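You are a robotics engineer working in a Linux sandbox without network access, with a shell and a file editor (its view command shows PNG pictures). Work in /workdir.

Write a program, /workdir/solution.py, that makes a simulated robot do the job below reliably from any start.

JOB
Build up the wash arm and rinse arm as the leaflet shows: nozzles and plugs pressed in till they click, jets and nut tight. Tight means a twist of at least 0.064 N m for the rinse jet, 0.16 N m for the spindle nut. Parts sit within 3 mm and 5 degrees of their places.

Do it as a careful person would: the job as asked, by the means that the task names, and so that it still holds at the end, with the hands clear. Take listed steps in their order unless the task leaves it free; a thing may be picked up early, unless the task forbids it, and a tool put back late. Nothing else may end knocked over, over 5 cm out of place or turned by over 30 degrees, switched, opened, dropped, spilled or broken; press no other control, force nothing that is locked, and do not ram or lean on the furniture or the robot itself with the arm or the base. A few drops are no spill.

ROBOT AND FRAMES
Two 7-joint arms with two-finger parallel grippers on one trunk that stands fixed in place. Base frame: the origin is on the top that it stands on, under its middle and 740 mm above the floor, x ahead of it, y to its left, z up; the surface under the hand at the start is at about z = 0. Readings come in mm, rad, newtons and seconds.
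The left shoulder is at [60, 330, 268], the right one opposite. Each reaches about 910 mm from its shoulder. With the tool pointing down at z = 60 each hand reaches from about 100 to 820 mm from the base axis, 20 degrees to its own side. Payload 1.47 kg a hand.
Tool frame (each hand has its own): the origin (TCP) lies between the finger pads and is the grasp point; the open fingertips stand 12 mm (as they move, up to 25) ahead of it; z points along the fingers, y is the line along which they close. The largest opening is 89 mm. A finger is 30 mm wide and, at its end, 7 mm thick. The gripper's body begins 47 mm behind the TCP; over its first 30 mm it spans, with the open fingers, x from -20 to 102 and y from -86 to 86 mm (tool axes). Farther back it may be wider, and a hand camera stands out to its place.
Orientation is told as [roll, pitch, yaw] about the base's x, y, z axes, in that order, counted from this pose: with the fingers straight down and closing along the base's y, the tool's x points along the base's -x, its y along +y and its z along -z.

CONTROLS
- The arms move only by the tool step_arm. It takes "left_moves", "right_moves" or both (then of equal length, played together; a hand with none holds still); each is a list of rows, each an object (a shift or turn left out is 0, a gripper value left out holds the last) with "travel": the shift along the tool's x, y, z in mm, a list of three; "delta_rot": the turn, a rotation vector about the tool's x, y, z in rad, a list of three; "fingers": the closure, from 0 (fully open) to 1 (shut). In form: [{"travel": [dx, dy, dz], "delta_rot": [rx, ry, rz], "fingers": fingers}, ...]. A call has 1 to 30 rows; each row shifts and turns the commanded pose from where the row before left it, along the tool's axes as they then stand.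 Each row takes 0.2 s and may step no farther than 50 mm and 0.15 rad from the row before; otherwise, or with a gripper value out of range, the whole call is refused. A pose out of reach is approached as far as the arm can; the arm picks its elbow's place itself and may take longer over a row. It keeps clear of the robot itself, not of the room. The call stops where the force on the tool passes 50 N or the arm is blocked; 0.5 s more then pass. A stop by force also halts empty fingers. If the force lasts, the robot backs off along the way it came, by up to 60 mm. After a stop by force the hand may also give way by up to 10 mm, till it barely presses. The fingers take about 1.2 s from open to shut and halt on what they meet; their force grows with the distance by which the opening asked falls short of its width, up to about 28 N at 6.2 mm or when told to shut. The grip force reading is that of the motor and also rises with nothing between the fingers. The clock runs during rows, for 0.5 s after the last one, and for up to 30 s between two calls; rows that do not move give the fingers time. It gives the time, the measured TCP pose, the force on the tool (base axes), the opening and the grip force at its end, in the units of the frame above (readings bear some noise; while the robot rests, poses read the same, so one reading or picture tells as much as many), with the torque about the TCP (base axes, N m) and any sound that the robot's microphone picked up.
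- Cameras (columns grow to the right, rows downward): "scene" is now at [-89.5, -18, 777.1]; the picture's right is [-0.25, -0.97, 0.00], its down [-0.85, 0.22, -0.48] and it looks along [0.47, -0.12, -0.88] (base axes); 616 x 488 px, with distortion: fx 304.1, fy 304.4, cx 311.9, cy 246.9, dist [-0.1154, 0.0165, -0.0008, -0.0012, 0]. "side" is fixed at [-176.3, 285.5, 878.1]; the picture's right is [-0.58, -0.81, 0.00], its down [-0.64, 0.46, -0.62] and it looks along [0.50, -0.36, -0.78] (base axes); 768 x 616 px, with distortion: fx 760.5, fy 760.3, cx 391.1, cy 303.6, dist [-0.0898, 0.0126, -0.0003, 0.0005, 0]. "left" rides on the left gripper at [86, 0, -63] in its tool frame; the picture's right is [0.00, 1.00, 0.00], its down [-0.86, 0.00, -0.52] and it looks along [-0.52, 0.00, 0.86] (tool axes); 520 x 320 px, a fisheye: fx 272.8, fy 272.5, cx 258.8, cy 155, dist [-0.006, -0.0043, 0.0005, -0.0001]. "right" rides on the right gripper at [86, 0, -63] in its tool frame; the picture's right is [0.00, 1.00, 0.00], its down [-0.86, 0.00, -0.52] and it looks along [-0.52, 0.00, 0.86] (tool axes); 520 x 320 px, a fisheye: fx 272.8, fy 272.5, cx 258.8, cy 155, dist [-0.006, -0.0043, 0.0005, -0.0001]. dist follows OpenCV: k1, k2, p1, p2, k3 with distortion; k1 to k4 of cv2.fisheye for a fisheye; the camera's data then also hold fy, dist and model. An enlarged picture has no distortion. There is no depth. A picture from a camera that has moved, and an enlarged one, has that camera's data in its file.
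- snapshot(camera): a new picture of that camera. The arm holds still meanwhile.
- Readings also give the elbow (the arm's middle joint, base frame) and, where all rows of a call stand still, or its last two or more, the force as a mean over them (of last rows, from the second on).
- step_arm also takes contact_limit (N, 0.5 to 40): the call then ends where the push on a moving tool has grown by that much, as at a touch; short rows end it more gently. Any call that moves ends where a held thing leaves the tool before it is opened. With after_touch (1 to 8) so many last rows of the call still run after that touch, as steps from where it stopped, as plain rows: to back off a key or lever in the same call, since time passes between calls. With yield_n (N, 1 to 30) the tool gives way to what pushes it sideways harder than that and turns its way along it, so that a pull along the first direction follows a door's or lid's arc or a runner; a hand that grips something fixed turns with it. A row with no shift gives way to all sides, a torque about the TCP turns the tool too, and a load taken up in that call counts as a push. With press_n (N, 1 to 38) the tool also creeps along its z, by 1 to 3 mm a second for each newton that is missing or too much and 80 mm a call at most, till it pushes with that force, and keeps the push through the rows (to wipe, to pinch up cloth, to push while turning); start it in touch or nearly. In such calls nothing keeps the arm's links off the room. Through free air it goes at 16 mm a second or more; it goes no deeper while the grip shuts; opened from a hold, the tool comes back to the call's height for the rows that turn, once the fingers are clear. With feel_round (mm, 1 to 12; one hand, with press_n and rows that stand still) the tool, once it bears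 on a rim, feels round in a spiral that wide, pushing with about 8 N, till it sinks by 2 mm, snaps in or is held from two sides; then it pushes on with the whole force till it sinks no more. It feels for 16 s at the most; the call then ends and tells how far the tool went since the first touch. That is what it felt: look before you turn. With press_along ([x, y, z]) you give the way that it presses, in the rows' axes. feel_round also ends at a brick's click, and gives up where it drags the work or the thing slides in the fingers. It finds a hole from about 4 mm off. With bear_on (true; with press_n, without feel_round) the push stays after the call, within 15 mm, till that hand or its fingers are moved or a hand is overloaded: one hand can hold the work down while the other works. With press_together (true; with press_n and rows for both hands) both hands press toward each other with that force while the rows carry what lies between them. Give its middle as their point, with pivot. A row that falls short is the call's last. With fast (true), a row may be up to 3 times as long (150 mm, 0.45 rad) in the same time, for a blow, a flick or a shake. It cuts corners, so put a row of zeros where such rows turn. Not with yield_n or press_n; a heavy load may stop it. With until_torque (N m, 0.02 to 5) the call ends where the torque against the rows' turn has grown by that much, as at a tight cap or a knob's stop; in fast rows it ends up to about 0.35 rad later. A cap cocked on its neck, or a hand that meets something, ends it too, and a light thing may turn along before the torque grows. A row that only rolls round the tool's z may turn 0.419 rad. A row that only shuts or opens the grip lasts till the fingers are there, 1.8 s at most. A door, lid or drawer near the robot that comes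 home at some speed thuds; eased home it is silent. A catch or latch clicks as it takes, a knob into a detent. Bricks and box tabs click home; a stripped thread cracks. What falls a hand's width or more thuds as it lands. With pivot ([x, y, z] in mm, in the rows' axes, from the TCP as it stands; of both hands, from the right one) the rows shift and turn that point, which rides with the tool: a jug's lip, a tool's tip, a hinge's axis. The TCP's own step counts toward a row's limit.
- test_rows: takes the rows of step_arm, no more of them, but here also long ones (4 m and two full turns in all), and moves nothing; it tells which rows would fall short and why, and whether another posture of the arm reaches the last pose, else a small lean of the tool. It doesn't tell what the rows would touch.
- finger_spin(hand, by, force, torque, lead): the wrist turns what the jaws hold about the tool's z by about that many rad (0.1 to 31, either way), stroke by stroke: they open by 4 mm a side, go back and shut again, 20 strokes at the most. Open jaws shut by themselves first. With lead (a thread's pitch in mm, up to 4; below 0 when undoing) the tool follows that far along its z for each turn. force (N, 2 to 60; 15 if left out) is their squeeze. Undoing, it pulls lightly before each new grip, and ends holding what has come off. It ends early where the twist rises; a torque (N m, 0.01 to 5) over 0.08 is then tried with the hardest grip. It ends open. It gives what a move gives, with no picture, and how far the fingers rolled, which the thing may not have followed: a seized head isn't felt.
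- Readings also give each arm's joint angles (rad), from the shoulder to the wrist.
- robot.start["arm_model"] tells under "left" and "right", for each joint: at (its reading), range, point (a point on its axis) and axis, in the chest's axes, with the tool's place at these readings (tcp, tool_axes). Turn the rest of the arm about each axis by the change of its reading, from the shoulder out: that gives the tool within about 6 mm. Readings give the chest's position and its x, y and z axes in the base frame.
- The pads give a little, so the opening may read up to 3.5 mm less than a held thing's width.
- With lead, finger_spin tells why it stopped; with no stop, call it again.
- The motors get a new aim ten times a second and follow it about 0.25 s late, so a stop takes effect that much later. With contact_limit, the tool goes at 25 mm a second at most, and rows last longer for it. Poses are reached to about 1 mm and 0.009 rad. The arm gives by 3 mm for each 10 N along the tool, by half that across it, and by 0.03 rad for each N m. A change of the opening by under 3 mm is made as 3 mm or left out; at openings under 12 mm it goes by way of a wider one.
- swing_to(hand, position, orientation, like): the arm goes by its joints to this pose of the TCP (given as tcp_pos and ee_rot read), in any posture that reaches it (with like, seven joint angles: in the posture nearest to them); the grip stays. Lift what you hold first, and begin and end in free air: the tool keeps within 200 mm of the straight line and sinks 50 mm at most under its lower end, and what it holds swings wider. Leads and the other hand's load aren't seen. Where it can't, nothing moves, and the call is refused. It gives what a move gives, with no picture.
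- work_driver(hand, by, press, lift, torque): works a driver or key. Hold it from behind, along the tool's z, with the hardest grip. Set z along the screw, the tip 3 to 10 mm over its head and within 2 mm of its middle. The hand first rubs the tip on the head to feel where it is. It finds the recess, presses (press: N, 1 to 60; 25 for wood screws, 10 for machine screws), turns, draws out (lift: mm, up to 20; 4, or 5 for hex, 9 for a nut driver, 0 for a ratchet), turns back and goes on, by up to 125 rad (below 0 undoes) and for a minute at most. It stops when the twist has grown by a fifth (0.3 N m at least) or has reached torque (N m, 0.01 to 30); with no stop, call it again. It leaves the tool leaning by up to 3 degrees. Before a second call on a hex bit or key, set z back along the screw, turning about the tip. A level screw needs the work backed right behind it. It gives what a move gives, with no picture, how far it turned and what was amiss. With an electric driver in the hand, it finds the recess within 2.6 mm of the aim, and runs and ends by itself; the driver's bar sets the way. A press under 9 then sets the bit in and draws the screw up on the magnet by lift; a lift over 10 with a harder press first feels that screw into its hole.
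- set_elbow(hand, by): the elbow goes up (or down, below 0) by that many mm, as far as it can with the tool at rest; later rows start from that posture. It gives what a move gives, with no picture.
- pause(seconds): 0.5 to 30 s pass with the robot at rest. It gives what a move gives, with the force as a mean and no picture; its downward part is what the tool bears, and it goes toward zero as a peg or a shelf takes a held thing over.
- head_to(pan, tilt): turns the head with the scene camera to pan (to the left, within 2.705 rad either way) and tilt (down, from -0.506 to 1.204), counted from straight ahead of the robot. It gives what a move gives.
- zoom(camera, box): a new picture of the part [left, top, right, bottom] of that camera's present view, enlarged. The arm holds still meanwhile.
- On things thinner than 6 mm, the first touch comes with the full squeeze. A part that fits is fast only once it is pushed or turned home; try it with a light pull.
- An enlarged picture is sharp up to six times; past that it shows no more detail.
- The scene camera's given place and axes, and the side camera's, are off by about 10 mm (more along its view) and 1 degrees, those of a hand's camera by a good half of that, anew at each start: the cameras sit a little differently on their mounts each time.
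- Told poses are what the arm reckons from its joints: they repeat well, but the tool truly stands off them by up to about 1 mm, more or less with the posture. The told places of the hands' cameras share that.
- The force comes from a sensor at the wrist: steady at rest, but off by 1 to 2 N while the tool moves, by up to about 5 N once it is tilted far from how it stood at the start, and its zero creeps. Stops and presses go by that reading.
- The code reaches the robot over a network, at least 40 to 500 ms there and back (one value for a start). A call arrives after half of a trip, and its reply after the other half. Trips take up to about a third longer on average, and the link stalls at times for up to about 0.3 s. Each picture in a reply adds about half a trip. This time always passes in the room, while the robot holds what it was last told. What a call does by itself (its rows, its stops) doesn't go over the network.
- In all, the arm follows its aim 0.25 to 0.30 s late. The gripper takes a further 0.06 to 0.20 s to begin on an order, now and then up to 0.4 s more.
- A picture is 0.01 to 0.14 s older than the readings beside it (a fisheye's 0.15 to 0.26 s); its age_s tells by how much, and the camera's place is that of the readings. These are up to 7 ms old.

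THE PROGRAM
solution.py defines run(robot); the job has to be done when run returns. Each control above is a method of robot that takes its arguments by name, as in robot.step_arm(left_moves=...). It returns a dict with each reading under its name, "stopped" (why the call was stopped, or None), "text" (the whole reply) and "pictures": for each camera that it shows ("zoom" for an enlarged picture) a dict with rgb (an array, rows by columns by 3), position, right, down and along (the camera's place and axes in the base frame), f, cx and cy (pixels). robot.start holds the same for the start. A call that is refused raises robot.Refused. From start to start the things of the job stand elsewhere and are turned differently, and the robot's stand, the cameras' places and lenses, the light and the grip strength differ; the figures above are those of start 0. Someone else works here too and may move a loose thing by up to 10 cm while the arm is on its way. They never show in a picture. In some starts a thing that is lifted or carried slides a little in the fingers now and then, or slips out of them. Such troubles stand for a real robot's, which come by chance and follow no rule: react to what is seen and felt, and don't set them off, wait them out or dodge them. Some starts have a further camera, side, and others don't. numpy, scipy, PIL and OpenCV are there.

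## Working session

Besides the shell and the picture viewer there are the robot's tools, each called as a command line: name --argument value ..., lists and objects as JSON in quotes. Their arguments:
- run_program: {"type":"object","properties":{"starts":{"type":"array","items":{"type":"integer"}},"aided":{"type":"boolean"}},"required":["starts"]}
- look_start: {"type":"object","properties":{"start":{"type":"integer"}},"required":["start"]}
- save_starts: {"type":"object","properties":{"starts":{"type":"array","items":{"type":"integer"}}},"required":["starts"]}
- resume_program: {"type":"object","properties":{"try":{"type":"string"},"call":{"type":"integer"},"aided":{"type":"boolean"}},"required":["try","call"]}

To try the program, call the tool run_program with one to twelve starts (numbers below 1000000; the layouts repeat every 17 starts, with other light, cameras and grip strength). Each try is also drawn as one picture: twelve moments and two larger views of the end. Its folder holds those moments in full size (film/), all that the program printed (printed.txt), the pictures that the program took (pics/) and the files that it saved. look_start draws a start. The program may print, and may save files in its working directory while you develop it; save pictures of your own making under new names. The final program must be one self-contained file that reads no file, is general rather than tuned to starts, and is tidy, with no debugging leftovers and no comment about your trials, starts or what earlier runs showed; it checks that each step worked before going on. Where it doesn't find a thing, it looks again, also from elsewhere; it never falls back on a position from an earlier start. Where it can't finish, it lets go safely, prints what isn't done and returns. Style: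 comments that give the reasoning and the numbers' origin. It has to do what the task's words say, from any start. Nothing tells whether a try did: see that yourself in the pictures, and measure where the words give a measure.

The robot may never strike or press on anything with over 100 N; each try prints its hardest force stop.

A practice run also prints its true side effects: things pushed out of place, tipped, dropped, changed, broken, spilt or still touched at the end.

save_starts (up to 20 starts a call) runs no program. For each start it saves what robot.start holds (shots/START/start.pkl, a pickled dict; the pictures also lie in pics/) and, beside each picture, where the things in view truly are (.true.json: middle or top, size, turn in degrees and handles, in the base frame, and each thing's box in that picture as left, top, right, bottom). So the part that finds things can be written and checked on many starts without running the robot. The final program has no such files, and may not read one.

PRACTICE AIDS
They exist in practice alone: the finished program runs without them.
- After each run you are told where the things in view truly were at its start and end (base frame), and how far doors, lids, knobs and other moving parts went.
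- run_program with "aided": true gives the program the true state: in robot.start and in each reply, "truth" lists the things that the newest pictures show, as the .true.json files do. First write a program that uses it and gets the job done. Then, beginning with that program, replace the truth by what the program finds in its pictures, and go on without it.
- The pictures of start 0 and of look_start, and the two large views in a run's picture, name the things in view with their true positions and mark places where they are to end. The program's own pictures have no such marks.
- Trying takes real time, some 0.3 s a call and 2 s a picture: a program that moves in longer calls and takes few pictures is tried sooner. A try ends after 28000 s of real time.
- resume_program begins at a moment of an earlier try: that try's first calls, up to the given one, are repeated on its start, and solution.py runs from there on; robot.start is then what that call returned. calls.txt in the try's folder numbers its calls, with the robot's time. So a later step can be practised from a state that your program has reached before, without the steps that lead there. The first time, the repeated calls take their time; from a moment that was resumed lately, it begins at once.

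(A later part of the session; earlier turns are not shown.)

```bash
cd /workdir; cat src/35_parts.py src/40_motion.py
```

```text
# ---------------------------------------------------------------- the parts

def ramp(value, low, high):
    return np.clip((value - low) / (high - low), 0, 1)


def ratio(rgb, a, b):
    """The log ratio of two channels: it hardly changes between light and shade. The 8 calms the grain in the dark."""
    return np.log((rgb[..., a] + 8) / (rgb[..., b] + 8))


# How like a colour each pixel is, from 0 to 1, in pictures balanced so that the racks' white is 200.
def bluish(rgb):        # the mat
    return ramp(ratio(rgb, 2, 0), 0.25, 0.6)


def not_bluish(rgb):
    return 1 - bluish(rgb)


def blue(rgb):          # blue over green is 0.4 for the mat and 0.7 for a nozzle
    return ramp(ratio(rgb, 2, 1), 0.47, 0.62)


def red(rgb):           # red over green is 0.2 to 0.4 for yellow and brass, 0.7 for orange and 1.3 for red; less in glare
    return ramp(ratio(rgb, 0, 1), 0.25, 0.55) * ramp(ratio(rgb, 1, 2), 0.6, 0.35)


def orange(rgb):
    return ramp(ratio(rgb, 0, 1), 0.3, 0.55) * ramp(ratio(rgb, 1, 2), 0.15, 0.4)


def golden(rgb):        # brass turns olive where it mirrors the mat
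    return ramp(np.abs(ratio(rgb, 0, 1) - 0.1), 0.52, 0.4) * ramp(ratio(rgb, 1, 2), 0.1, 0.45) * ramp(ratio(rgb, 0, 2), -0.1, 0.2)


def green(rgb):
    return ramp(ratio(rgb, 1, 0), 0.25, 0.55) * ramp(ratio(rgb, 1, 2), 0.0, 0.2)


def black(rgb):
    return ramp(rgb.max(-1), 85, 45) * ramp(np.abs(ratio(rgb, 2, 0)), 0.55, 0.3)


def white(rgb):
    return ramp(rgb.min(-1), 110, 150)


def lathe(profile, at=(0, 0, 0), count=36):
    """Points on a body of revolution, from pairs of radius and height."""
    angles = np.linspace(0, 2 * np.pi, count, endpoint=False)
    return np.concatenate([np.c_[r * np.cos(angles), r * np.sin(angles), np.full(count, h)] for r, h in profile]) + at


def slab(quarter, *heights):
    """Points on a prism, from a quarter of its outline."""
    return np.array([[i * x, j * y, h] for x, y in quarter for i in (1, -1) for j in (1, -1) for h in heights], float)


def end_face(body, side):
    return body[side * body[:, 2] > (side * body[:, 2]).max() - 0.1]


class Feature:
    """Edges to look for: the outline of convex bodies, less what lies behind `front`. `signal` tells the colour
    inside it. With `facing` (+1 or -1) it is a face that shows only from that end of the part."""

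    def __init__(self, bodies, signal=None, spacing=1.0, facing=0, front=()):
        self.bodies, self.signal, self.spacing, self.facing, self.front = list(bodies), signal, spacing, facing, list(front)


class Kind:
    """One kind of part. Its frame has z up along its axis when it is fitted, and the origin in the middle of the
    band that the fingers take it by. Heights are given from its lower end. `bodies` are convex, the main one first."""

    def __init__(self, name, count, colour, band, width, bodies, bore=0.0):
        self.name, self.count, self.colour, self.width, self.bore = name, count, colour, width, bore
        self.middle, self.band = np.mean(band), (band[1] - band[0]) / 2
        self.bodies = [(body if isinstance(body, np.ndarray) else lathe(body)) - UP * self.middle for body in bodies]
        self.points = np.concatenate(self.bodies)
        self.top, self.radius = self.points[:, 2].max(), norm(self.points).max()
        self.solids = [cylinder(norm(b[:, :2]).max(), b[:, 2].min(), b[:, 2].max()) for b in self.bodies]
        self.balls = np.array([[0, 0, 0, self.radius]])
        # How far along z the middle of its outline lies.
        self.bulk = np.average([s.pose.p[2] for s in self.solids], weights=[s.half[0] * s.half[2] for s in self.solids])
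        self.bands = [(0.0, self.band, width)]      # where it can be gripped: the middle along z, half the length, the width
        self.features = [Feature(self.bodies, colour)]
        for side in (1, -1):
            ends = [(side * body[:, 2]).max() for body in self.bodies]
            beyond = [body for body, end in zip(self.bodies, ends) if end > ends[0]]
            self.features += [Feature([end_face(self.bodies[0], side)], facing=side, front=beyond)]
            self.features += [Feature([end_face(body, side)], facing=side) for body in beyond]
            if bore:
                self.features += [Feature([lathe([(bore / 2, side * (max(ends) - 0.8))])], facing=side)]


class Bar(Kind):
    """A spray arm: a bar along x with holes, and a hub. Its polished sides mirror what is round them, so only the
    edges of its top faces are looked for."""

    def __init__(self, name, quarter, bar, hub, bore, holes):
        super().__init__(name, 1, None, (0, hub[1]), hub[0], [slab(quarter, *bar), [(hub[0] / 2, 0), (hub[0] / 2, hub[1])]], bore)
        self.face, self.half_widths = bar[1] - self.middle, np.array(quarter, float)
        self.rims = {side * x: lathe([(size / 2, self.face)], [side * x, 0, 0]) for x, size in holes for side in (1, -1)}
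        self.solids[0] = Solid(self.bodies[0].min(0), self.bodies[0].max(0))
        self.balls = np.array([[x, 0, 0, hub[0] / 2] for x in np.linspace(-0.92, 0.92, 15) * quarter[-1][0]])
        self.features = [Feature([end_face(self.bodies[0], 1)], spacing=4, front=self.bodies[1:]),
                         Feature(self.rims.values(), spacing=1.5), Feature([end_face(self.bodies[1], 1)], spacing=2),
                         Feature([lathe([(bore / 2, self.top - 0.8)])], spacing=1.5)]


def washer(name, colour, outer, bore, height):
    return Kind(name, 1, colour, (0, height), outer, [[(outer / 2, 0), (outer / 2, height)]], bore)


# All sizes in mm, measured in enlarged pictures of calibrated cameras and by gripping.
SEAL = washer("seal ring", green, 54, 35, 8)
THRUST = washer("thrust washer", white, 46, 13, 8)
SPACER = washer("spacer sleeve", golden, 28, 13, 16)
TOP_WASHER = washer("top washer", orange, 32, 13, 8)
BUSH = Kind("bearing bush", 1, black, (22, 31), 38, [[(19, 22.3), (19, 30.7)], [(9, 0), (10, 1), (10, 22.3)]], 13)
NOZZLE = Kind("wash nozzle", 6, blue, (10, 21.5), 20.8, [[(10.4, 10), (10.4, 21.5), (6, 26)], [(3.6, 0), (5.1, 1.5), (5.1, 10)]])
PLUG = Kind("end plug", 2, red, (10.5, 25), 25, [[(12.1, 10.5), (12.1, 24.6), (10.7, 26)], [(5.5, 0), (7, 1.5), (7, 10.5)]])
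JET = Kind("rinse jet", 4, golden, (8.5, 19.5), 21,
           [[(10.4, 8.5), (10.4, 19), (9, 20.5)], [(3, 0), (4, 2.5), (4, 8.5)], [(4.8, 20.5), (4, 25)]])
NUT = Kind("spindle nut", 1, black, (12.5, 25), 35.7, [[(17.8, 12.5), (17.8, 25)], [(11.5, 0), (11.5, 12.5)]])
for stemmed in (BUSH, NOZZLE, PLUG, JET, NUT):      # the second body is the stem
    stemmed.bands.append((stemmed.solids[1].pose.p[2], stemmed.solids[1].half[2] - 1, 2 * stemmed.solids[1].half[0]))
LOBES = [(12.1, 7), (17.4, 1.9)]        # the nut's knob is a star: three bars with pointed ends and a chamfered top
STAR = [np.r_[slab(LOBES, -6, 5.6), slab(0.95 * np.array(LOBES), 6.4)] @ about_z(k * np.pi / 3) for k in range(3)]
NUT.features = [Feature(STAR, black)] + [Feature([end_face(b, side) for b in STAR], facing=side) for side in (1, -1)]
WASH_ARM = Bar("wash arm", [(0, 24), (185, 17.6), (192, 15), (197.5, 9), (199.5, 0)], (0, 20), (58, 26), 21,
               [(60, 11), (100, 11), (140, 11), (180, 14.6)])
RINSE_ARM = Bar("rinse arm", [(0, 11.2), (145.5, 9.6), (150.5, 8), (153.5, 4.5), (154.5, 0)], (3, 15), (42, 18), 13,
                [(70, 9), (135, 9)])
ARMS = (WASH_ARM, RINSE_ARM)
SMALL_KINDS = (SEAL, THRUST, SPACER, TOP_WASHER, BUSH, NOZZLE, PLUG, JET, NUT)

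# The manifold's origin is on the table under its axis, so its heights are those of the base frame.
MANIFOLD = Kind("manifold", 1, None, (0, 0), 140, [
    [(69.4, 8), (69.4, 19.3)], [(34.4, 28.8), (30, 39)], [(16.5, 39), (16.5, 46), (15, 47.5)], [(6, 48), (6, 132.4)],
    [(4, 132.4), (4, 145.5), (3.2, 146.4)]])
MANIFOLD.solids += [cylinder(62.5, 19, 25), cylinder(48, 19, 29)]       # the bolts' heads, and the foot's slope
MANIFOLD.features = [Feature([lathe([(69.4, 19.3)], count=90)], spacing=3, front=MANIFOLD.bodies[1:]),
                     Feature([lathe([(5.4, 24.1)], 57 * toward(np.pi / 4 + k * np.pi / 2)) for k in range(4)], spacing=2,
                             front=MANIFOLD.bodies[1:]),
                     Feature([lathe([(30, 39.2)], count=60)], spacing=2, front=MANIFOLD.bodies[2:]),
                     Feature(MANIFOLD.bodies[3:], spacing=1.5)]


class Part:
    """A part where it was last seen or put. `close` tells that a hand's camera has measured it there."""

    def __init__(self, kind, pose, share=1.0, close=False):
        self.kind, self.pose, self.share, self.close = kind, pose, share, close
        self.carried = []       # the parts that are fitted to it

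    def move(self, pose):
        for part in self.carried:
            part.move(pose * self.pose.inverse() * part.pose)
        self.pose = pose

    def blend(self, pose):
        """Goes halfway to a new finding, where that is no surer than the earlier ones."""
        self.move(Pose((self.pose.p + pose.p) / 2, turn(turn_of(pose.R @ self.pose.R.T) / 2) @ self.pose.R))

    def heights(self):
        z = self.pose(self.kind.points)[:, 2]
        return z.min(), z.max()

    def bounds(self):
        """Solids that surely hold the part. From the head alone, it isn't sure which way a turned part lies."""
        if self.close or self.kind in ARMS or len(self.kind.bodies) == 1:
            return [solid.grown(1 if self.close else 4) for solid in self.solids()]
        low, high = self.heights()
        return [cylinder(self.kind.radius + 3, low - 4, high + 5, Pose(level(self.pose.p)))]

    def bodies(self):
        return [self.pose(body) for body in self.kind.bodies]

    def solids(self):
        return [solid.moved(self.pose) for solid in self.kind.solids]

    def tilt(self):
        return np.degrees(angle_between(self.pose.z, UP))

    def __repr__(self):  #DEV
        return f"{self.kind.name.split()[-1] if self.kind in (NOZZLE, PLUG, JET, NUT, BUSH) else self.kind.name.split()[0]}{np.round(self.pose.p, 1)} t{self.tilt():.0f} a{np.degrees(heading(self.pose.z if self.tilt() > 30 and self.tilt() < 150 else self.pose.x)):.0f} s{self.share:.2f}{'' if self.close else '?'}"  #DEV


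# ---------------------------------------------------------------- planning moves

NO_BALLS = np.zeros((0, 4))
FIRST_MOVING, FIRST_ELBOW, FIRST_WRIST, FIRST_TOOL = 4, 11, 20, len(ARM_BALLS)     # places in the list of an arm's balls
JOINT_WEIGHT = np.array([1.0, 1.2, 0.8, 1.0, 0.6, 0.6, 0.3])
EASY_POSTURE = np.array([0.3, -0.1, 0.0, 2.0, 0.0, 1.3, 0.0])       # elbow up, hand down in front
# The hand high up ahead of its own shoulder. The first of these hides least from the head, the last needs least room.
PARKING = np.array([[q, -0.25, 0.05 - q, 1.75, 0.0, 1.55, 0.0] for q in (0.55, 0.3, 0.1, -0.1, -0.3)])


class Space:
    """The room that one arm has while the other stands still.

    The whole arm keeps clear of the `room` and the `work`, and stays above all loose parts. Near the parts (`close`)
    the hand itself is left out of that, as its true shape is checked against them."""

    def __init__(self, hand, tool_balls, room, work, other_balls, leeway=0.0):
        self.hand, self.tool_balls, self.room, self.work, self.leeway = hand, tool_balls, room, work, leeway
        self.other, self.other_radii = other_balls

    def margins(self, centres, radii):
        """How far each ball is from the nearest thing, less the margin that it is given."""
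        least = centres[..., 2] - CLUTTER_TOP - 6
        for solid in self.room + self.work:
            least = np.minimum(least, solid.distance(centres) - 14)
        return least - radii

    def clearance(self, q, close=False):
        centres, radii = arm_balls(self.hand, q, self.tool_balls)
        moving = slice(FIRST_MOVING, FIRST_TOOL if close else None)
        c, r = centres[..., moving, :], radii[moving]
        least = np.minimum(self.margins(c, r).min(-1), self.between(c, r, self.other, self.other_radii) - 15)
        for solid in self.room:     # the arm picks its elbow's place itself, so elbow and forearm get more room
            least = np.minimum(least, (solid.distance(centres[..., FIRST_ELBOW:FIRST_WRIST + 4, :])
                                       - radii[FIRST_ELBOW:FIRST_WRIST + 4]).min(-1) - 25)
        if close:       # the hand may come near the other hand, but not near the other arm
            least = np.minimum(least, self.between(centres[..., FIRST_TOOL:, :], radii[FIRST_TOOL:],
                                                   self.other[:FIRST_TOOL], self.other_radii[:FIRST_TOOL]) - 12)
        own = self.between(centres[..., FIRST_WRIST:, :], radii[FIRST_WRIST:], centres[..., :FIRST_ELBOW, :], radii[:FIRST_ELBOW])
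        folded = self.between(centres[..., FIRST_TOOL:, :], radii[FIRST_TOOL:],
                              centres[..., FIRST_ELBOW:FIRST_WRIST + 1, :], radii[FIRST_ELBOW:FIRST_WRIST + 1])
        # The robot's own guard holds the tool up to 22 mm off the column under its shoulder, and 17 mm off the other one.
        near, far = (self.between(centres[..., FIRST_TOOL:, :], radii[FIRST_TOOL:], c[..., :FIRST_MOVING + 1, :], r[:FIRST_MOVING + 1])
                     for c, r in ((centres, radii), (self.other, self.other_radii)))
        return np.minimum.reduce([least, own - 10, folded - 10, np.minimum(near - 24, far - 20) + self.leeway])

    @staticmethod
    def between(a, a_radii, b, b_radii):
        squares = (a * a).sum(-1)[..., :, None] + (b * b).sum(-1)[..., None, :] - 2 * a @ np.swapaxes(b, -1, -2)
        return (np.sqrt(np.maximum(squares, 0)) - a_radii[:, None] - b_radii).min((-1, -2))

    def above(self, pose):
        """The pose, raised till the tool is in free air. Beside a wall it has to draw away from that as well."""
        rises, away = np.arange(40, 230, 10)[:, None] * UP, level(nearest(self.room, pose.p).outward(pose.p))
        for shifts in (rises + aside * away for aside in (0, 20, 40)):
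            free = self.margins(pose(self.tool_balls[:, :3]) + shifts[:, None], self.tool_balls[:, 3]).min(-1) > 4
            if free.any():
                return pose + shifts[free.argmax()]
        return pose + rises[-1]

    def costs(self, q, near):
        """How poor postures are: far from `near`, awkward, cramped, near a joint's end or near a singularity."""
        room = self.clearance(q, close=True)
        agility = np.linalg.svd(jacobian(self.hand, q), compute_uv=False)[..., -1]
        return (0.3 * norm((q - near) * JOINT_WEIGHT) + 0.6 * norm(((q - EASY_POSTURE) * JOINT_WEIGHT)[..., :6])
                + np.where(room > -3, np.maximum(25 - room, 0) / 15, np.inf)
                + 4 * np.maximum(0.45 - joint_room(q), 0) + 25 * np.maximum(0.09 - agility, 0))

    def line(self, q, poses, close=True):
        """The posture after straight moves through the poses, or None where the arm can't make them."""
        floor = min(-5.0 if close else 0.0, float(self.clearance(q, close)) - 0.5)
        for pose in poses:
            path = follow(self.hand, q, pose)
            if path is None or self.clearance(path, close).min() < floor:
                return None
            q = path[-1]
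        return q

    def entry(self, poses, near):
        """A posture in free air at poses[0] from which straight moves lead through the rest, and its cost."""
        q = postures(self.hand, poses[-1])
        q = q[(np.abs(q[:, 0]) < 2.6) & (np.abs(q[:, 2]) < 2.4) & (q[:, 3] > 0.55)]
        costs, tried = self.costs(q, near) if len(q) else [], []
        for i in np.argsort(costs):
            if costs[i] == np.inf or len(tried) == 5:
                break
            if all(np.abs(q[i] - other).max() > 0.2 for other in tried):
                start = self.line(q[i], poses[-2::-1])
                if start is not None and self.clearance(start) > 2.5 and self.line(start, poses[1:]) is not None:
                    return start, costs[i]
                tried.append(q[i])
        return None, np.inf

    def free(self, a, b, floor):
        steps = 2 + int(np.abs((b - a) * JOINT_WEIGHT).sum() / 0.035)
        return self.clearance(np.linspace(a, b, steps)).min() >= floor

    def path(self, start, goal, rng):
        """Postures to swing through, each leg straight in the joints (two trees grown at random till they meet)."""
        floor = min(0.0, float(self.clearance(start)) - 2)
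        if self.free(start, goal, floor):
            return [goal]
        trees = [([start], [-1]), ([goal], [-1])]
        for count in range(1500):
            grown, met = trees[count % 2], trees[1 - count % 2]
            spread = 0.25 + min(count, 300) / 300
            wish = np.clip(start + rng.random() * (goal - start) + rng.normal(size=7) * spread, JOINT_LOW + 0.15, JOINT_HIGH - 0.15)
            i = int(norm((np.array(grown[0]) - wish) * JOINT_WEIGHT).argmin())
            step = wish - grown[0][i]
            new = grown[0][i] + step * min(1, rng.uniform(0.15, 0.8) / norm(step * JOINT_WEIGHT))
            if self.clearance(new) < max(floor, -3) or not self.free(grown[0][i], new, floor):
                continue
            grown[0].append(new)
            grown[1].append(i)
            j = int(norm((np.array(met[0]) - new) * JOINT_WEIGHT).argmin())
            if self.free(new, met[0][j], floor):
                legs = self.branch(grown, len(grown[0]) - 1)[::-1] + self.branch(met, j)
                return self.shortened(legs[::-1] if count % 2 else legs, floor)
        return None

    @staticmethod
    def branch(tree, i):
        nodes = []
        while i >= 0:
            nodes.append(tree[0][i])
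            i = tree[1][i]
        return nodes

    def shortened(self, legs, floor):
        kept, i = [], 0
        while i < len(legs) - 1:
            i = next(j for j in range(len(legs) - 1, i, -1) if j == i + 1 or self.free(legs[i], legs[j], floor))
            kept.append(legs[i])
        return kept


# ---------------------------------------------------------------- the robot

STILL = {"travel": [0, 0, 0]}
ROLL_STEP = 0.25    # rad a row


def rows_between(start, goal, step):
    """The rows of a straight move, each of at most `step` mm, and turning in proportion."""
    twist = turn_of(start.R.T @ goal.R)
    count = 1 + int(max(norm(goal.p - start.p), 320 * norm(twist)) / step)
    return [{"travel": (turn(twist * k / count).T @ start.local(goal.p) / count).tolist(), "delta_rot": (twist / count).tolist()}
            for k in range(count)]


class Rig:
    """The robot's controls in the base frame, with every move checked against the room first."""

    def __init__(self, robot):
        self.robot, self.state = robot, robot.start
        self.room, self.work = list(MAST), []               # what the arms keep clear of: the fixed and the built
        self.load = {hand: NO_BALLS for hand in HANDS}      # balls round what a hand carries, in its tool frame
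        self.axes = {hand: self.pose(hand).R for hand in HANDS}     # as commanded; the measured ones lag by up to 0.01 rad
        self.leeway = 0.0       # how much nearer to the columns a hand may try to go; at worst the guard holds it back
        self.rng = np.random.default_rng(0)
        self.heard = ""

    def call(self, control, **arguments):
        """A stop at a force or twist that was asked for is an outcome; any other stop is trouble."""
        try:
            reply = getattr(self.robot, control)(**arguments)
        except self.robot.Refused as refusal:
            raise NoWay(f"{control} was refused: {refusal}") from refusal
        if "left_tcp_pos" in reply:
            self.state = reply
        for hand in HANDS:
            for row in arguments.get(hand + "_moves", ()):
                self.axes[hand] = self.axes[hand] @ turn(row.get("delta_rot", [0, 0, 0]))
            if reply.get("stopped") or arguments.get("hand") == hand:
                self.axes[hand] = self.pose(hand).R
        self.heard += "".join(line for line in reply["text"].splitlines() if line.startswith("heard"))
        stopped = reply.get("stopped") or ""
        if "left the tool" in stopped:
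            raise Dropped(stopped)
        if stopped and "as was asked" not in stopped and not {"torque", "lead", "until_torque", "feel_round"} & set(arguments):
            raise Trouble(stopped)
        return reply

    def pose(self, hand):
        return Pose(self.state[hand + "_tcp_pos"], Rotation.from_euler("xyz", self.state[hand + "_ee_rot"]).as_matrix() @ TOOL_DOWN)

    def joints(self, hand):
        return np.array(self.state[hand + "_joint angles"], float)

    def opening(self, hand):
        return self.state[hand + "_gripper_width"]

    def force(self, hand):
        return np.array(self.state.get(hand + "_mean force", self.state[hand + "_contact_force"]), float)

    def tool_balls(self, hand):
        return np.concatenate([hand_balls(self.opening(hand)), self.load[hand]])

    def space(self, hand, tool_balls=None, alone=False):
        """With `alone`, the other arm is taken to be parked."""
        other = OTHER[hand]
        balls = arm_balls(other, self.parking(other) if alone else self.joints(other), self.tool_balls(other))
        return Space(hand, self.tool_balls(hand) if tool_balls is None else tool_balls, self.room, self.work, balls, self.leeway)

    def play(self, hand, rows, **options):
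        """Gives whether the rows ended at a touch."""
        return any(self.call("step_arm", **{hand + "_moves": rows[first:first + 30]}, **options)["stopped"]
                   for first in range(0, len(rows), 30))

    def rows(self, hand, poses, step):
        """The rows of straight moves through some poses."""
        lag = Pose([0, 0, 0], self.pose(hand).R.T @ self.axes[hand])
        way = [pose * lag for pose in (self.pose(hand), *poses)]
        return [row for a, b in zip(way, way[1:]) for row in rows_between(a, b, step)]

    def move(self, hand, poses, step, **options):
        if self.space(hand).line(self.joints(hand), poses) is None:
            raise NoWay(f"the {hand} arm has no room for a straight move")
        return self.play(hand, self.rows(hand, poses, step), **options)

    def shift(self, hand, by, step=45.0, **options):
        return self.play(hand, self.rows(hand, [self.pose(hand) + by], step), **options)

    def nudge(self, changes):
        """For each hand, changes the force on the tool by a first vector and shifts it by a second. A pushed arm also
        gives sideways and tilts, which jams a peg, so that is made up for. A rest follows, so that the forces read true."""
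        moves = {}
        for hand, (force, shift) in changes.items():
            J, axes = jacobian(hand, self.joints(hand)), self.axes[hand]
            give = J / JOINT_SPRINGS @ J[:3].T @ force
            travel = axes.T @ (shift - 1000 * give[:3]) - TOOL_GIVE @ axes.T @ force
            moves[hand + "_moves"] = [{"travel": (travel / 2).tolist(), "delta_rot": (-axes.T @ give[3:] / 2).tolist()}] * 2 + [STILL] * 2
        self.call("step_arm", **moves)

    def roll_room(self, hand, angle):
        """The rows that roll the tool clockwise by an angle, or by as much of it as the arm has room for."""
        space, q, tool, rows = self.space(hand), self.joints(hand), self.pose(hand), []
        while len(rows) * ROLL_STEP < angle:
            q = space.line(q, [tool * Pose([0, 0, 0], about_z((len(rows) + 1) * ROLL_STEP))])
            if q is None:
                break
            rows.append({"delta_rot": [0, 0, ROLL_STEP]})
        return rows

    def settle(self, hand, goal):
        """Along each of the base's axes the tool sticks, and then slips by a millimetre or 0.009 rad. The readings
        show where that leaves it, so it is nudged along those axes where another such step brings it nearer."""
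        for _ in range(4):
            now = self.pose(hand)
            shift, twist = goal.p - now.p, turn_of(goal.R @ now.R.T)
            shift, twist = shift * (np.abs(shift) > [0.6, 0.6, 0.8]), twist * (np.abs(twist) > 0.008)
            if not shift.any() and not twist.any():
                break
            self.play(hand, self.rows(hand, [Pose(now.p + shift, turn(twist) @ now.R)], 12) + [STILL])

    def feel(self, hand, way, length, wary=(), step=4.0, limit=3.0):
        """Goes along a direction till the tool touches something, and gives whether it did. Within 3 mm of the
        distances `wary` it creeps by 1 mm a row, as a stop takes effect a quarter of a second late."""
        steps = []
        while sum(steps) < length - 0.01:
            gone = sum(steps)
            steps.append(min(max(min([at - 3 - gone for at in wary if gone < at + 3] + [step]), 1), length - gone))
        way = self.axes[hand].T @ way
        return self.play(hand, [{"travel": (way * step).tolist()} for step in steps], contact_limit=limit)

    def rest(self, hand, rows=2, **options):
        return self.play(hand, [STILL] * rows, **options)

    def fingers(self, hand, opening):
        if abs(opening - self.opening(hand)) > 1:
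            self.play(hand, [{"fingers": float(np.clip(1 - opening / FULL_OPENING, 0, 1))}])

    def swing(self, hand, goal):
        """Goes through free air to a posture."""
        for _ in range(3):
            legs = self.space(hand).path(self.joints(hand), goal, self.rng)
            if legs is None:
                break
            try:
                for leg in legs:
                    self.swing_leg(hand, leg)
                return
            except NoWay:
                continue
        raise NoWay(f"the {hand} arm finds no path")

    def swing_leg(self, hand, goal, longest=0.7):
        """swing_to takes a short leg straight in the joints, as it was checked; on a long one it may pick a way of
        its own or refuse. So legs are cut up, and more finely where one is refused."""
        start = self.joints(hand)
        count = int(np.ceil(np.abs((goal - start) * [1, 1, 1, 1, 1, 1, 0.5]).max() / longest - 0.01))
        for q in np.linspace(start, goal, count + 1)[1:]:
            pose = tool_pose(hand, q)
            try:
                self.call("swing_to", hand=hand, position=pose.p.tolist(), like=q.tolist(),
                          orientation=Rotation.from_matrix(pose.R @ TOOL_DOWN).as_euler("xyz").tolist())
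            except NoWay:
                if longest < 0.2:
                    raise
                return self.swing_leg(hand, goal, longest / 2)

    def go(self, hand, *poses, step=45.0):
        """Goes through free air to the first pose, in a posture from which straight moves lead through the others.
        It goes straight, or up, across and down, where that is safe and leaves the arm about as well placed as a swing would."""
        space, now = self.space(hand), self.joints(hand)
        start, cost = space.entry(poses, now)
        ends = [self.pose(hand), poses[0]]
        top = max(pose.p[2] for pose in ends)
        for way in [ends[1:]] + [[*(pose + UP * (z - pose.p[2]) for pose in ends), ends[1]] for z in (top, top + 90)]:
            first = space.line(now, way, close=False)
            last = None if first is None else space.line(first, poses[1:])
            if last is not None and space.costs(last, now) < cost + 0.6:
                self.play(hand, self.rows(hand, way, step))
                return
        if start is None:
            raise NoWay(f"the {hand} arm has no posture for this")
        self.swing(hand, start)

    def rise(self, hand):
        """Goes up into free air, or as far toward it as the arm can."""
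        space, now = self.space(hand), self.pose(hand)
        if space.margins(now(space.tool_balls[:, :3]), space.tool_balls[:, 3]).min() < 0:
            way = space.above(now).p - now.p
            for share in np.arange(1, 0, -8 / norm(way)):
                if space.line(self.joints(hand), [now + share * way]) is not None:
                    self.shift(hand, share * way, 25)
                    return

    def parking(self, hand):
        """The posture that an arm has once it is parked."""
        now = self.joints(hand)
        postures = PARKING + np.eye(7)[6] * np.clip(now[6], -2.5, 2.5)
        space = Space(hand, self.tool_balls(hand), self.room, self.work, (SHOULDER[OTHER[hand]][None], np.zeros(1)))
        best = postures[np.minimum(space.clearance(postures), 1).argmax()]
        return now if np.abs(now - best).max() < 0.1 else best

    def park(self, hand):
        """Takes an arm out of the other's way and out of the head's view."""
        if (self.parking(hand) != self.joints(hand)).any():
            self.swing(hand, self.parking(hand))
```

```bash
cd /workdir; cat src/65_scene.py src/60_looking.py
```

```text
# ---------------------------------------------------------------- what is where

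class Scene:
    """Keeps track of the manifold, of what is built on it and of the loose parts."""

    def __init__(self, rig, eyes):
        self.rig, self.eyes = rig, eyes
        self.fixtures, self.manifold, self.built, self.loose = [], None, [], []

    def floor(self, points):
        """The height of what a part at these places would rest on."""
        return np.max([(np.abs(solid.pose.local(points)) < solid.half)[..., :2].all(-1) * (solid.pose.p[2] + solid.half[2])
                       for solid in self.fixtures], 0)

    def floors(self, point):
        """The levels that a part seen about here may rest on."""
        levels = {float(self.floor(point + 7 * toward(a))) for a in np.arange(4) * np.pi / 2}
        return sorted(levels | ({SOCKET_FLOOR} if RACK_TOP in levels else set()))

    def standing(self):
        return ([self.manifold] if self.manifold else []) + self.built

    def bars(self):
        return [part for part in self.built if part.kind in ARMS]

    def wall_by(self, part):
        """The wall or other fixed thing that a part lies close to, if any."""
        wall = nearest(self.rig.room, part.pose.p)
        return wall if wall.distance(part.pose.p) < 45 else None

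    def obstacles(self, *without, wall_gap=5.0):
        return (self.fixtures + [solid.grown(wall_gap) for solid in self.rig.room]
                + [solid for part in self.loose if part not in without for solid in part.bounds()]
                + [solid.grown(1) for part in self.standing() if part not in without for solid in part.solids()])

    def tall(self, *without):
        """The solids that may hang over a loose part or hide it."""
        return [solid for part in self.standing() + [p for p in self.loose if p.kind in ARMS] if part not in without
                for solid in part.solids()]

    def hands_for(self, place):
        """Both hands, the nearer first."""
        return HANDS if place[1] > 0 else HANDS[::-1]

    def home(self, kind, manifold=None):
        """The axes of a fitted part. Seen from above, the leaflet has the arms crossed and midway between the
        manifold's four bolts; the wash arm is put across the bench, where each hand reaches one end."""
        yaw = heading(self.eyes.bench.x)
        return about_z(yaw + wrap(heading((manifold or self.manifold.pose).x) - yaw, np.pi / 2) + np.pi / 2 * (kind is WASH_ARM))

    def missing(self, kind):
        return kind.count - sum(part.kind is kind for part in self.loose + self.built)

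    def off_limits(self, picture):
        """Hides the leaflet, whose drawings show the same parts, and the next work place."""
        picture.hidden = picture.cover([corners(solid.moved(self.eyes.bench)) for solid in SURROUNDINGS[2:]], 0)

    def find_steel(self, picture, flat, kind):
        z, yaws = (0.0, np.arange(0, 90, 10)) if kind is MANIFOLD else (kind.middle + 12, np.arange(0, 180, 2))
        views, reaches = [(picture, picture.hidden)], (6, 4, 2.5, 1.5)
        firmness = upright(8, 0.3) if kind is MANIFOLD else stiffness([8, 8, 6], [0.04, 0.04, 0.1])
        pose, share, _ = max((fit(views, kind.features, start, firmness, reaches) for start in search_outline(flat, kind, z, np.radians(yaws))),
                             key=lambda entry: entry[1])
        if share < 0.6 and kind in ARMS:        # it may lean on something
            pose, share = fit_widely(views, kind.features, pose, stiffness([8, 8, 15], [0.1, 0.1, 0.05]), reaches)
        return Part(kind, pose, share)

    def find_small(self, views, flat, expected=()):
        """The small parts that the views show. They are sought at the patches of colour in an overhead picture, and where expected."""
        kinds = [kind for kind in SMALL_KINDS if sum(part.kind is kind for part in self.built) < kind.count]
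        sights = [(kind, uv) for kind in kinds for uv in blobs(flat, kind)]
        for part in expected:
            uv = flat.project(part.pose.p)
            if not any(kind is part.kind and norm(uv - other) < 4 * flat.scale(part.pose.p) for kind, other in sights):
                sights.append((part.kind, uv))
        found = [recognise(views, kind, (flat, uv), self.floors(flat.hit(uv, 22))) for kind, uv in sights]
        kept = []
        for part in sorted(found, key=lambda p: -p.share):
            if (part.share > 0.5 and max(coloured(*view, part) for view in views) > 0.3
                    and all(norm(level(part.pose.p - p.pose.p)) > 0.3 * (part.kind.width + p.kind.width) for p in kept)):
                kept.append(part)
        return kept

    def unhidden(self, picture, parts):
        """Marks what some parts cover in a picture from the head, and gives a coarser copy of it."""
        picture.hidden = picture.cover([body for part in parts for body in part.bodies()], 1)
        return overhead([picture], *self.eyes.bounds(), 0.55)

    def follow_built(self, picture):
        """Sees whether the manifold has been moved, and whether the arms on it have swung round."""
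        pose, share = self.refit([picture], self.manifold, upright(2, 0.01), (4, 2.5, 1.5)) if self.manifold else (None, 0)
        if share > 0.5:
            self.manifold.blend(pose)
        else:
            found = self.find_steel(picture, self.unhidden(picture, []), MANIFOLD)
            self.manifold = self.manifold or found
            if found.share > 0.35:
                self.manifold.move(Pose(found.pose.p, self.home(MANIFOLD, found.pose)))
                self.manifold.close = False
        for bar in self.bars()[::-1]:
            views = self.masks([picture], [other for other in self.bars() if other.pose.p[2] > bar.pose.p[2]])
            pose, share, _ = max((fit(views, bar.kind.features[:1], bar.pose.turned(about_z(a), bar.pose.p), stiffness(2, 0.04), (5, 3, 1.5))
                                  for a in np.radians(range(-90, 90, 3))), key=lambda entry: entry[1])
            swing = heading(pose.x) - heading(bar.pose.x)
            print('  swing', bar, np.degrees(wrap(swing)), share)  #DEV
            if share > 0.5 and abs(wrap(swing)) > 0.01:
                bar.move(bar.pose.turned(about_z(swing), bar.pose.p))

    def read(self, picture):
        """The loose parts in the head's picture."""
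        steel = []
        for kind in ARMS:
            if not any(bar.kind is kind for bar in self.bars()):
                found = self.find_steel(picture, self.unhidden(picture, self.standing() + steel), kind)
                steel += [found] * (found.share > 0.5)
        self.unhidden(picture, self.standing() + steel)
        return steel + self.find_small([(picture, picture.hidden)], overhead([picture], *self.eyes.bounds(), 0.7))

    def survey(self):
        """Looks the whole bench over with the head."""
        for hand in HANDS:
            self.rig.park(hand)
        picture = self.eyes.panorama()
        self.off_limits(picture)
        self.follow_built(picture)
        known, self.loose = self.loose, []
        for part in self.read(picture):
            same = [old for old in known if old.kind is part.kind and norm(old.pose.p - part.pose.p) < (15 if part.kind in ARMS else 7)]
            self.loose.append(same[0] if same and same[0].close and part.kind not in ARMS else part)
            known = [old for old in known if old not in same]
        for old in known:       # it may only be hidden from the head, so a hand will look there
            if self.missing(old.kind) > 0:
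                self.loose.append(Part(old.kind, old.pose, 0.0))
        self.update_work()
        print('survey', self.manifold, self.loose)  #DEV
        if not self.manifold.close:
            self.manifold.close = True
            with suppress(NoWay):
                pictures = self.views(self.manifold.pose.p + 25 * UP, 115, 260, self.manifold)
                pose, share = self.refit(pictures, self.manifold, upright(3, 0.03), (4, 2.5, 1.5, 1, 0.8))
                if share > 0.5:
                    self.manifold.blend(pose)
                    self.update_work()

    def search(self, kind):
        """Looks for a kind of part: with the head, then closely at the parts of the same colour, and then place by place
        with the hands' cameras, which see behind the built arms and the mast. It pauses whenever it may have found one."""
        def look_alikes():
            for part in [part for part in self.loose if part.kind.colour is kind.colour and not part.close]:
                with suppress(NoWay):
                    self.measure(part)
                    yield True

        self.survey()
        yield True
        yield from look_alikes()
        for place in self.eyes.bench([[x, y, 15] for y in (100, -100, 300, -300, 500, -500) for x in (100, -70, -240)]
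                                     + [[290, y, 15] for y in (330, -330, 500, -500)]):
            with suppress(NoWay):
                pictures = self.views(place, 140, 270, count=1)
                found = ([self.find_steel(pictures[0], overhead(pictures, place - 160, place + 160, 0.55), kind)] if kind in ARMS
                         else self.read_close(pictures, place, 120))
                found = [part for part in found if part.share > 0.5 and all(norm(level(part.pose.p - p.pose.p)) > 14 for p in self.loose)]
                print('sweep', place, found)  #DEV
                self.loose += found
                if any(part.kind.colour is kind.colour for part in found):
                    yield True
                    yield from look_alikes()

    def update_work(self):
        self.rig.work = [solid for part in self.standing() for solid in part.solids()]

    def masks(self, pictures, parts, above=-np.inf):
        """Pairs each picture with the mask of some parts; of their bodies, only those that reach above a level count."""
        bodies = [body for part in parts for body in part.bodies() if body[:, 2].max() > above]
        return [(picture, picture.cover(bodies, 3)) for picture in pictures]

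    def views(self, target, radius, distance, subject=None, count=2):
        """A steep and a slanting picture of a place, by the nearer hand that has a view of it."""
        solids = self.tall(*[subject, *subject.carried] if subject else []) if count > 1 else []
        for hand in self.hands_for(target):
            self.rig.park(OTHER[hand])
            self.rig.fingers(hand, max(self.rig.opening(hand), 40))
            try:
                pictures = []
                for slant in ((0, 28), (36, 48))[:count]:
                    pictures.append(self.eyes.view(hand, target, radius, distance, slant, solids, *pictures))
                return pictures
            except NoWay:
                continue
        raise NoWay("neither hand has a view of this place")

    def read_close(self, pictures, place, radius):
        """The small parts round a place in a hand's pictures."""
        large = self.standing() + [part for part in self.loose if part.kind in ARMS]
        for picture in pictures:
            self.off_limits(picture)
        views = self.masks(pictures, large)
        flat = overhead(pictures[:1], place - radius - 25, place + radius + 25, 1.0)
        flat.hidden = flat.cover([body for part in large for body in part.bodies()], 0)
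        expected = [part for part in self.loose if part.kind in SMALL_KINDS and norm(level(part.pose.p - place)) < radius - 5]
        found = [part for part in self.find_small(views, flat, expected) if norm(level(part.pose.p - place)) < radius]
        for i, part in enumerate(found):
            others = [other for other in found if other is not part]
            if any(norm(other.pose.p - part.pose.p) < other.kind.radius + part.kind.radius + 12 for other in others):
                sight = flat, flat.project(part.pose.p)
                found[i] = recognise(self.masks(pictures, large + others), part.kind, sight, self.floors(part.pose.p))
        return found

    def inspect(self, place):
        """Measures the small parts round a place with a hand's camera, and forgets those that aren't there."""
        found = self.read_close(self.views(place, 55, 185), place, 45)
        self.loose = found + [part for part in self.loose if part.kind in ARMS or (
            norm(level(part.pose.p - place)) > 20 and all(norm(level(part.pose.p - new.pose.p)) > 14 for new in found))]
        print('inspect', place, found)  #DEV

    def refit(self, pictures, part, firmness, reaches=(3, 2, 1.2, 0.8), held=()):
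        """The pose of a known part in new pictures, and the share of its outline that they show there."""
        in_socket = part in self.loose and part.heights()[0] < self.floor(part.pose.p) - 5
        others = [other for other in self.loose + (self.built if part in self.built else self.standing()) if other is not part]
        pose, share = fit_widely(self.masks(pictures, others + list(held), part.pose.p[2] + 1), part.kind.features, part.pose,
                                 firmness, reaches, RACK_TOP if in_socket else -np.inf)
        print('  refit', part, 'by', pose.p - part.pose.p, np.degrees(turn_of(pose.R @ part.pose.R.T)), round(share, 2), 'pic', pictures[0].index)  #DEV
        return pose, share

    def measure(self, part):
        """Measures a loose part with a hand's camera, and forgets it if it isn't there."""
        if part.kind in SMALL_KINDS:
            return self.inspect(part.pose.p)
        pose, share = self.refit(self.views(part.pose.p, 115, 260, part), part, stiffness(4, 0.04), (6, 4, 2.5, 1.5, 1, 0.8))
        self.loose.remove(part)
        if share > 0.4:     # an arm that lies a little on its side is taken as level, since the pads right it as they shut
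            self.loose.append(Part(part.kind, Pose(pose.p, shortest_turn(pose.y, np.cross(UP, pose.x)) @ pose.R), share, close=True))


# ---------------------------------------------------------------- looking

def corners(solid):
    return solid.pose(np.array(list(np.ndindex(2, 2, 2))) * 2 * solid.half - solid.half)


def view_pose(target, axes, distance, aside=24.0):
    """The tool pose from which the hand's camera has a target at some distance, `aside` degrees off the fingers' direction."""
    sight = axes @ [-np.sin(np.radians(aside)), 0, np.cos(np.radians(aside))]
    return Pose(target - distance * sight - axes @ CAMERA_AT, axes)


class Eyes:
    """Takes pictures, and calibrates the cameras on the bench."""

    def __init__(self, rig):
        self.rig, self.bench = rig, None
        self.cameras = {name: Camera(name, rig.robot.start["pictures"][name]) for name in ("scene",) + HANDS}
        self.seat = {hand: rig.pose(hand).inverse() * told_pose(rig.robot.start["pictures"][hand]) for hand in HANDS}
        self.head = None

    def told(self, name):
        return self.head if name == "scene" else self.rig.pose(name) * self.seat[name]

    def zoom(self, name, box):
        camera = self.cameras[name]
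        data = self.rig.call("zoom", camera=name, box=[int(v) for v in box])["pictures"]["zoom"]
        rgb = cv2.GaussianBlur(data["rgb"].astype(np.float32), (0, 0), 0.9) / camera.white.astype(np.float32)
        picture = Picture(rgb, told_pose(data) * camera.mount, data["f"], [data["cx"], data["cy"]])
        picture.hidden = picture.cover(self.robot_bodies(name), 4)
        return picture

    def robot_bodies(self, name):
        """The robot's own parts that may come into a camera's view, each as a set of points."""
        bodies = [corners(MAST[0].grown(3))] if name == "scene" else []
        for hand in HANDS:
            solids = finger_solids(self.rig.opening(hand)) + ([] if hand == name else BODY_SOLIDS)
            bodies += [self.rig.pose(hand)(corners(solid)) for solid in solids]
            if hand != name:
                bodies += [centre + radius * BALL for centre, radius in zip(*arm_balls(hand, self.rig.joints(hand), NO_BALLS))]
        return bodies

    def shoot(self, name, target, radius):
        """An enlarged picture of what lies within `radius` of a point."""
        camera = self.cameras[name]
        seen = (self.told(name) * camera.mount).local(target)
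        middle, half = camera.pixels(seen)[0], camera.matrix[0, 0] * np.arctan(radius / norm(seen))
        half = min(half, min(camera.size) / 2 - 1)
        middle = np.clip(middle, half, np.array(camera.size) - half)
        if name in HANDS:
            self.rig.rest(name, 1)      # a hand's picture is up to 0.26 s old
        return self.zoom(name, np.r_[middle - half, middle + half])

    def view(self, hand, target, radius, distance, slant, solids, unlike=None):
        """A hand's picture of a place, from the nearest pose whose line of sight is free of the solids, slants from
        the vertical by so many degrees (from, to), and differs by 30 degrees from that of the picture `unlike`."""
        now = self.rig.pose(hand)
        poses = [view_pose(target, aim(yaw, pitch), distance, aside) for yaw in range(0, 360, 30)
                 for pitch in (0, -20, -40, -60, 15) for aside in (14, 28, 42) if slant[0] <= abs(pitch + aside) <= slant[1]]
        poses.sort(key=lambda p: norm(p.p - now.p) + 120 * norm(turn_of(now.R.T @ p.R)) + 250 * (1 + p.z[2]))
        for pose in poses + [pose + 70 * unit(pose(CAMERA_AT) - target) for pose in poses]:      # farther off, if it has to be
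            sight = unit(pose(CAMERA_AT) - target)
            if unlike and angle_between(sight, unlike.pose.p - target) < np.radians(30):
                continue
            if not apart(target + np.arange(25, distance, 6)[:, None] * sight, solids, 12):
                continue
            try:
                self.rig.go(hand, pose)
            except NoWay:
                continue
            return self.shoot(hand, target, radius)
        raise NoWay(f"the {hand} camera has no view of this place")

    def panorama(self):
        """The whole work place from the head, out of six enlarged pictures."""
        camera, pictures = self.cameras["scene"], []
        for x in (-135, 110):
            for y in (-410, 0, 410):
                patch = self.bench(corners(Solid([x - 135, y - 215, 0], [x + 135, y + 215, 30])))
                uv = camera.pixels((self.head * camera.mount).local(patch))
                pictures.append(self.zoom("scene", np.r_[np.maximum(uv.min(0), 0), np.minimum(uv.max(0), camera.size)]))
        return overhead(pictures, *self.bounds(), 1.4)

    def bounds(self):
        return self.bench.p + [-280, -630, 0], self.bench.p + [260, 620, 0]

    def find_bench(self):
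        """Finds the blue mat; the head camera's told place is good for about 25 mm on the table."""
        self.rig.call("head_to", pan=0.0, tilt=1.1)
        self.rig.call("pause", seconds=0.5)
        self.head = told_pose(self.rig.call("snapshot", camera="scene")["pictures"]["scene"])
        picture = self.zoom("scene", [0, 0, *self.cameras["scene"].size])
        picture.hidden[:] = 0
        mat = find_rectangle(picture, bluish, 2 * MAT.half[:2], MAT_TOP, [380, 0], 260, np.radians(np.arange(-30, 31)))
        self.set_bench(Pose(level(mat.p), mat.R), margin=25)

    def set_bench(self, bench, margin=0.0):
        self.bench = bench
        self.rig.room = MAST + [solid.moved(bench).grown(margin) for solid in SURROUNDINGS]

    def rack_edges(self, picture, side):
        rack = RACKS[side].moved(self.bench)
        found = find_rectangle(picture, not_bluish, 2 * rack.half[:2], RACK_TOP, rack.pose.p, 45, [heading(rack.pose.x)])
        start = Pose(level(found.p - self.bench.R @ RACKS[side].pose.p), self.bench.R)
        middle = Pose(RACKS[side].pose.p)
        return fit([(picture, picture.hidden)], [Feature([middle.local(corners(RACKS[side]))], not_bluish, 3)], start * middle,
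                   stiffness(10, 0.03), (8, 4, 2, 1.2, 0.8))

    def calibrate_hand(self, hand):
        """The rack on the hand's side is seen with the wrist turned several ways and from two heights. Only the
        camera's true seat and the rack's true place make all these views agree."""
        camera, rack = self.cameras[hand], RACKS[hand].moved(self.bench)
        size, views = rack.half[0], []
        for yaw, pitch, distance in ((0, 0, 290), (-70, 0, 200), (-130, -10, 260), (-20, -22, 220), (60, 0, 260), (120, 0, 200)):
            try:
                self.rig.go(hand, view_pose(rack.pose.p, aim(yaw * MIRROR[hand], pitch), distance + size - 60, 28))
            except NoWay:
                continue
            picture = self.shoot(hand, rack.pose.p, size * 1.45 + (15 if views else 35))
            seen, share, (edges,) = self.rack_edges(picture, hand)
            if share > 0.5:
                views.append((picture, edges))
                rack = Solid(-rack.half, rack.half, Pose([*seen.p[:2], rack.pose.p[2]], rack.pose.R))
        if len(views) < 3:
            raise Trouble(f"the {hand} camera doesn't find its rack")

        def placed(x):
            return Pose(rack.pose.p + [x[6], x[7], 0], about_z(x[8] / 100) @ rack.pose.R)

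        def misses(x):
            change = Pose(x[:3], turn(x[3:6] / 100))
            return np.concatenate([e.weights * e.misses(p.pose * change.inverse() * p.pose.inverse() * placed(x))
                                   for p, e in views] + [0.03 * x[:6]])

        x = least_squares(misses, np.zeros(9), loss="soft_l1", f_scale=0.3).x
        x = least_squares(misses, x, loss="cauchy", f_scale=0.2).x
        camera.mount = camera.mount * Pose(x[:3], turn(x[3:6] / 100))
        camera.white = camera.white * np.median([self.white_of(p, placed(x), rack.half) for p, _ in views], 0)
        print(hand, x, np.median(np.abs(misses(x))), len(views), camera.white)  #DEV
        return placed(x).p

    @staticmethod
    def white_of(picture, pose, half):
        """The colour of a rack's top, scaled so that it comes out as 200 in each channel."""
        points = pose(np.random.default_rng(0).uniform(-0.8, 0.8, (1, 200, 3)) * [half[0], half[1], 0] + [0, 0, half[2]])
        return np.median(picture.sample(picture.rgb, picture.project(points))[0], 0) / 200

    def calibrate(self):
        places = {hand: self.calibrate_hand(hand) for hand in HANDS}
        for hand in HANDS:
            self.rig.park(hand)
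        plan = {hand: RACKS[hand].pose.p for hand in HANDS}
        axes = about_z(heading(places["left"] - places["right"]) - heading(plan["left"] - plan["right"]))
        self.set_bench(Pose(level(np.mean([places[hand] - axes @ plan[hand] for hand in HANDS], 0)), axes))
        print('bench', self.bench.p, heading(self.bench.x), norm(places["left"] - places["right"]) - norm(plan["left"] - plan["right"]))  #DEV

        camera, picture = self.cameras["scene"], self.panorama()
        features = [Feature([corners(MAT)], bluish, 8)] + [Feature([corners(rack)], not_bluish, 3) for rack in RACKS.values()]
        yaws, fits = np.radians(range(-4, 5)) + heading(axes[:, 0]), []
        for height in range(-45, 46, 15):       # the camera is most off along its view, which changes the mat's size
            mat = find_rectangle(picture, bluish, 2 * MAT.half[:2], MAT_TOP + height, self.bench.p, 60, yaws)
            fits.append(fit([(picture, picture.hidden)], features, mat + -MAT_TOP * UP, stiffness(15, 0.03), (12, 8, 4, 2, 1.5, 1.5)))
        seen, share, _ = max(fits, key=lambda entry: entry[1])
        if share < 0.3:
            raise Trouble("the head's camera doesn't find the mat")
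        camera.mount = self.head.inverse() * self.bench * seen.inverse() * self.head
        camera.white = self.white_of(picture, seen * RACKS["left"].pose, RACKS["left"].half)
        print('head', camera.mount.p, turn_of(camera.mount.R) * 100, share, camera.white)  #DEV
```

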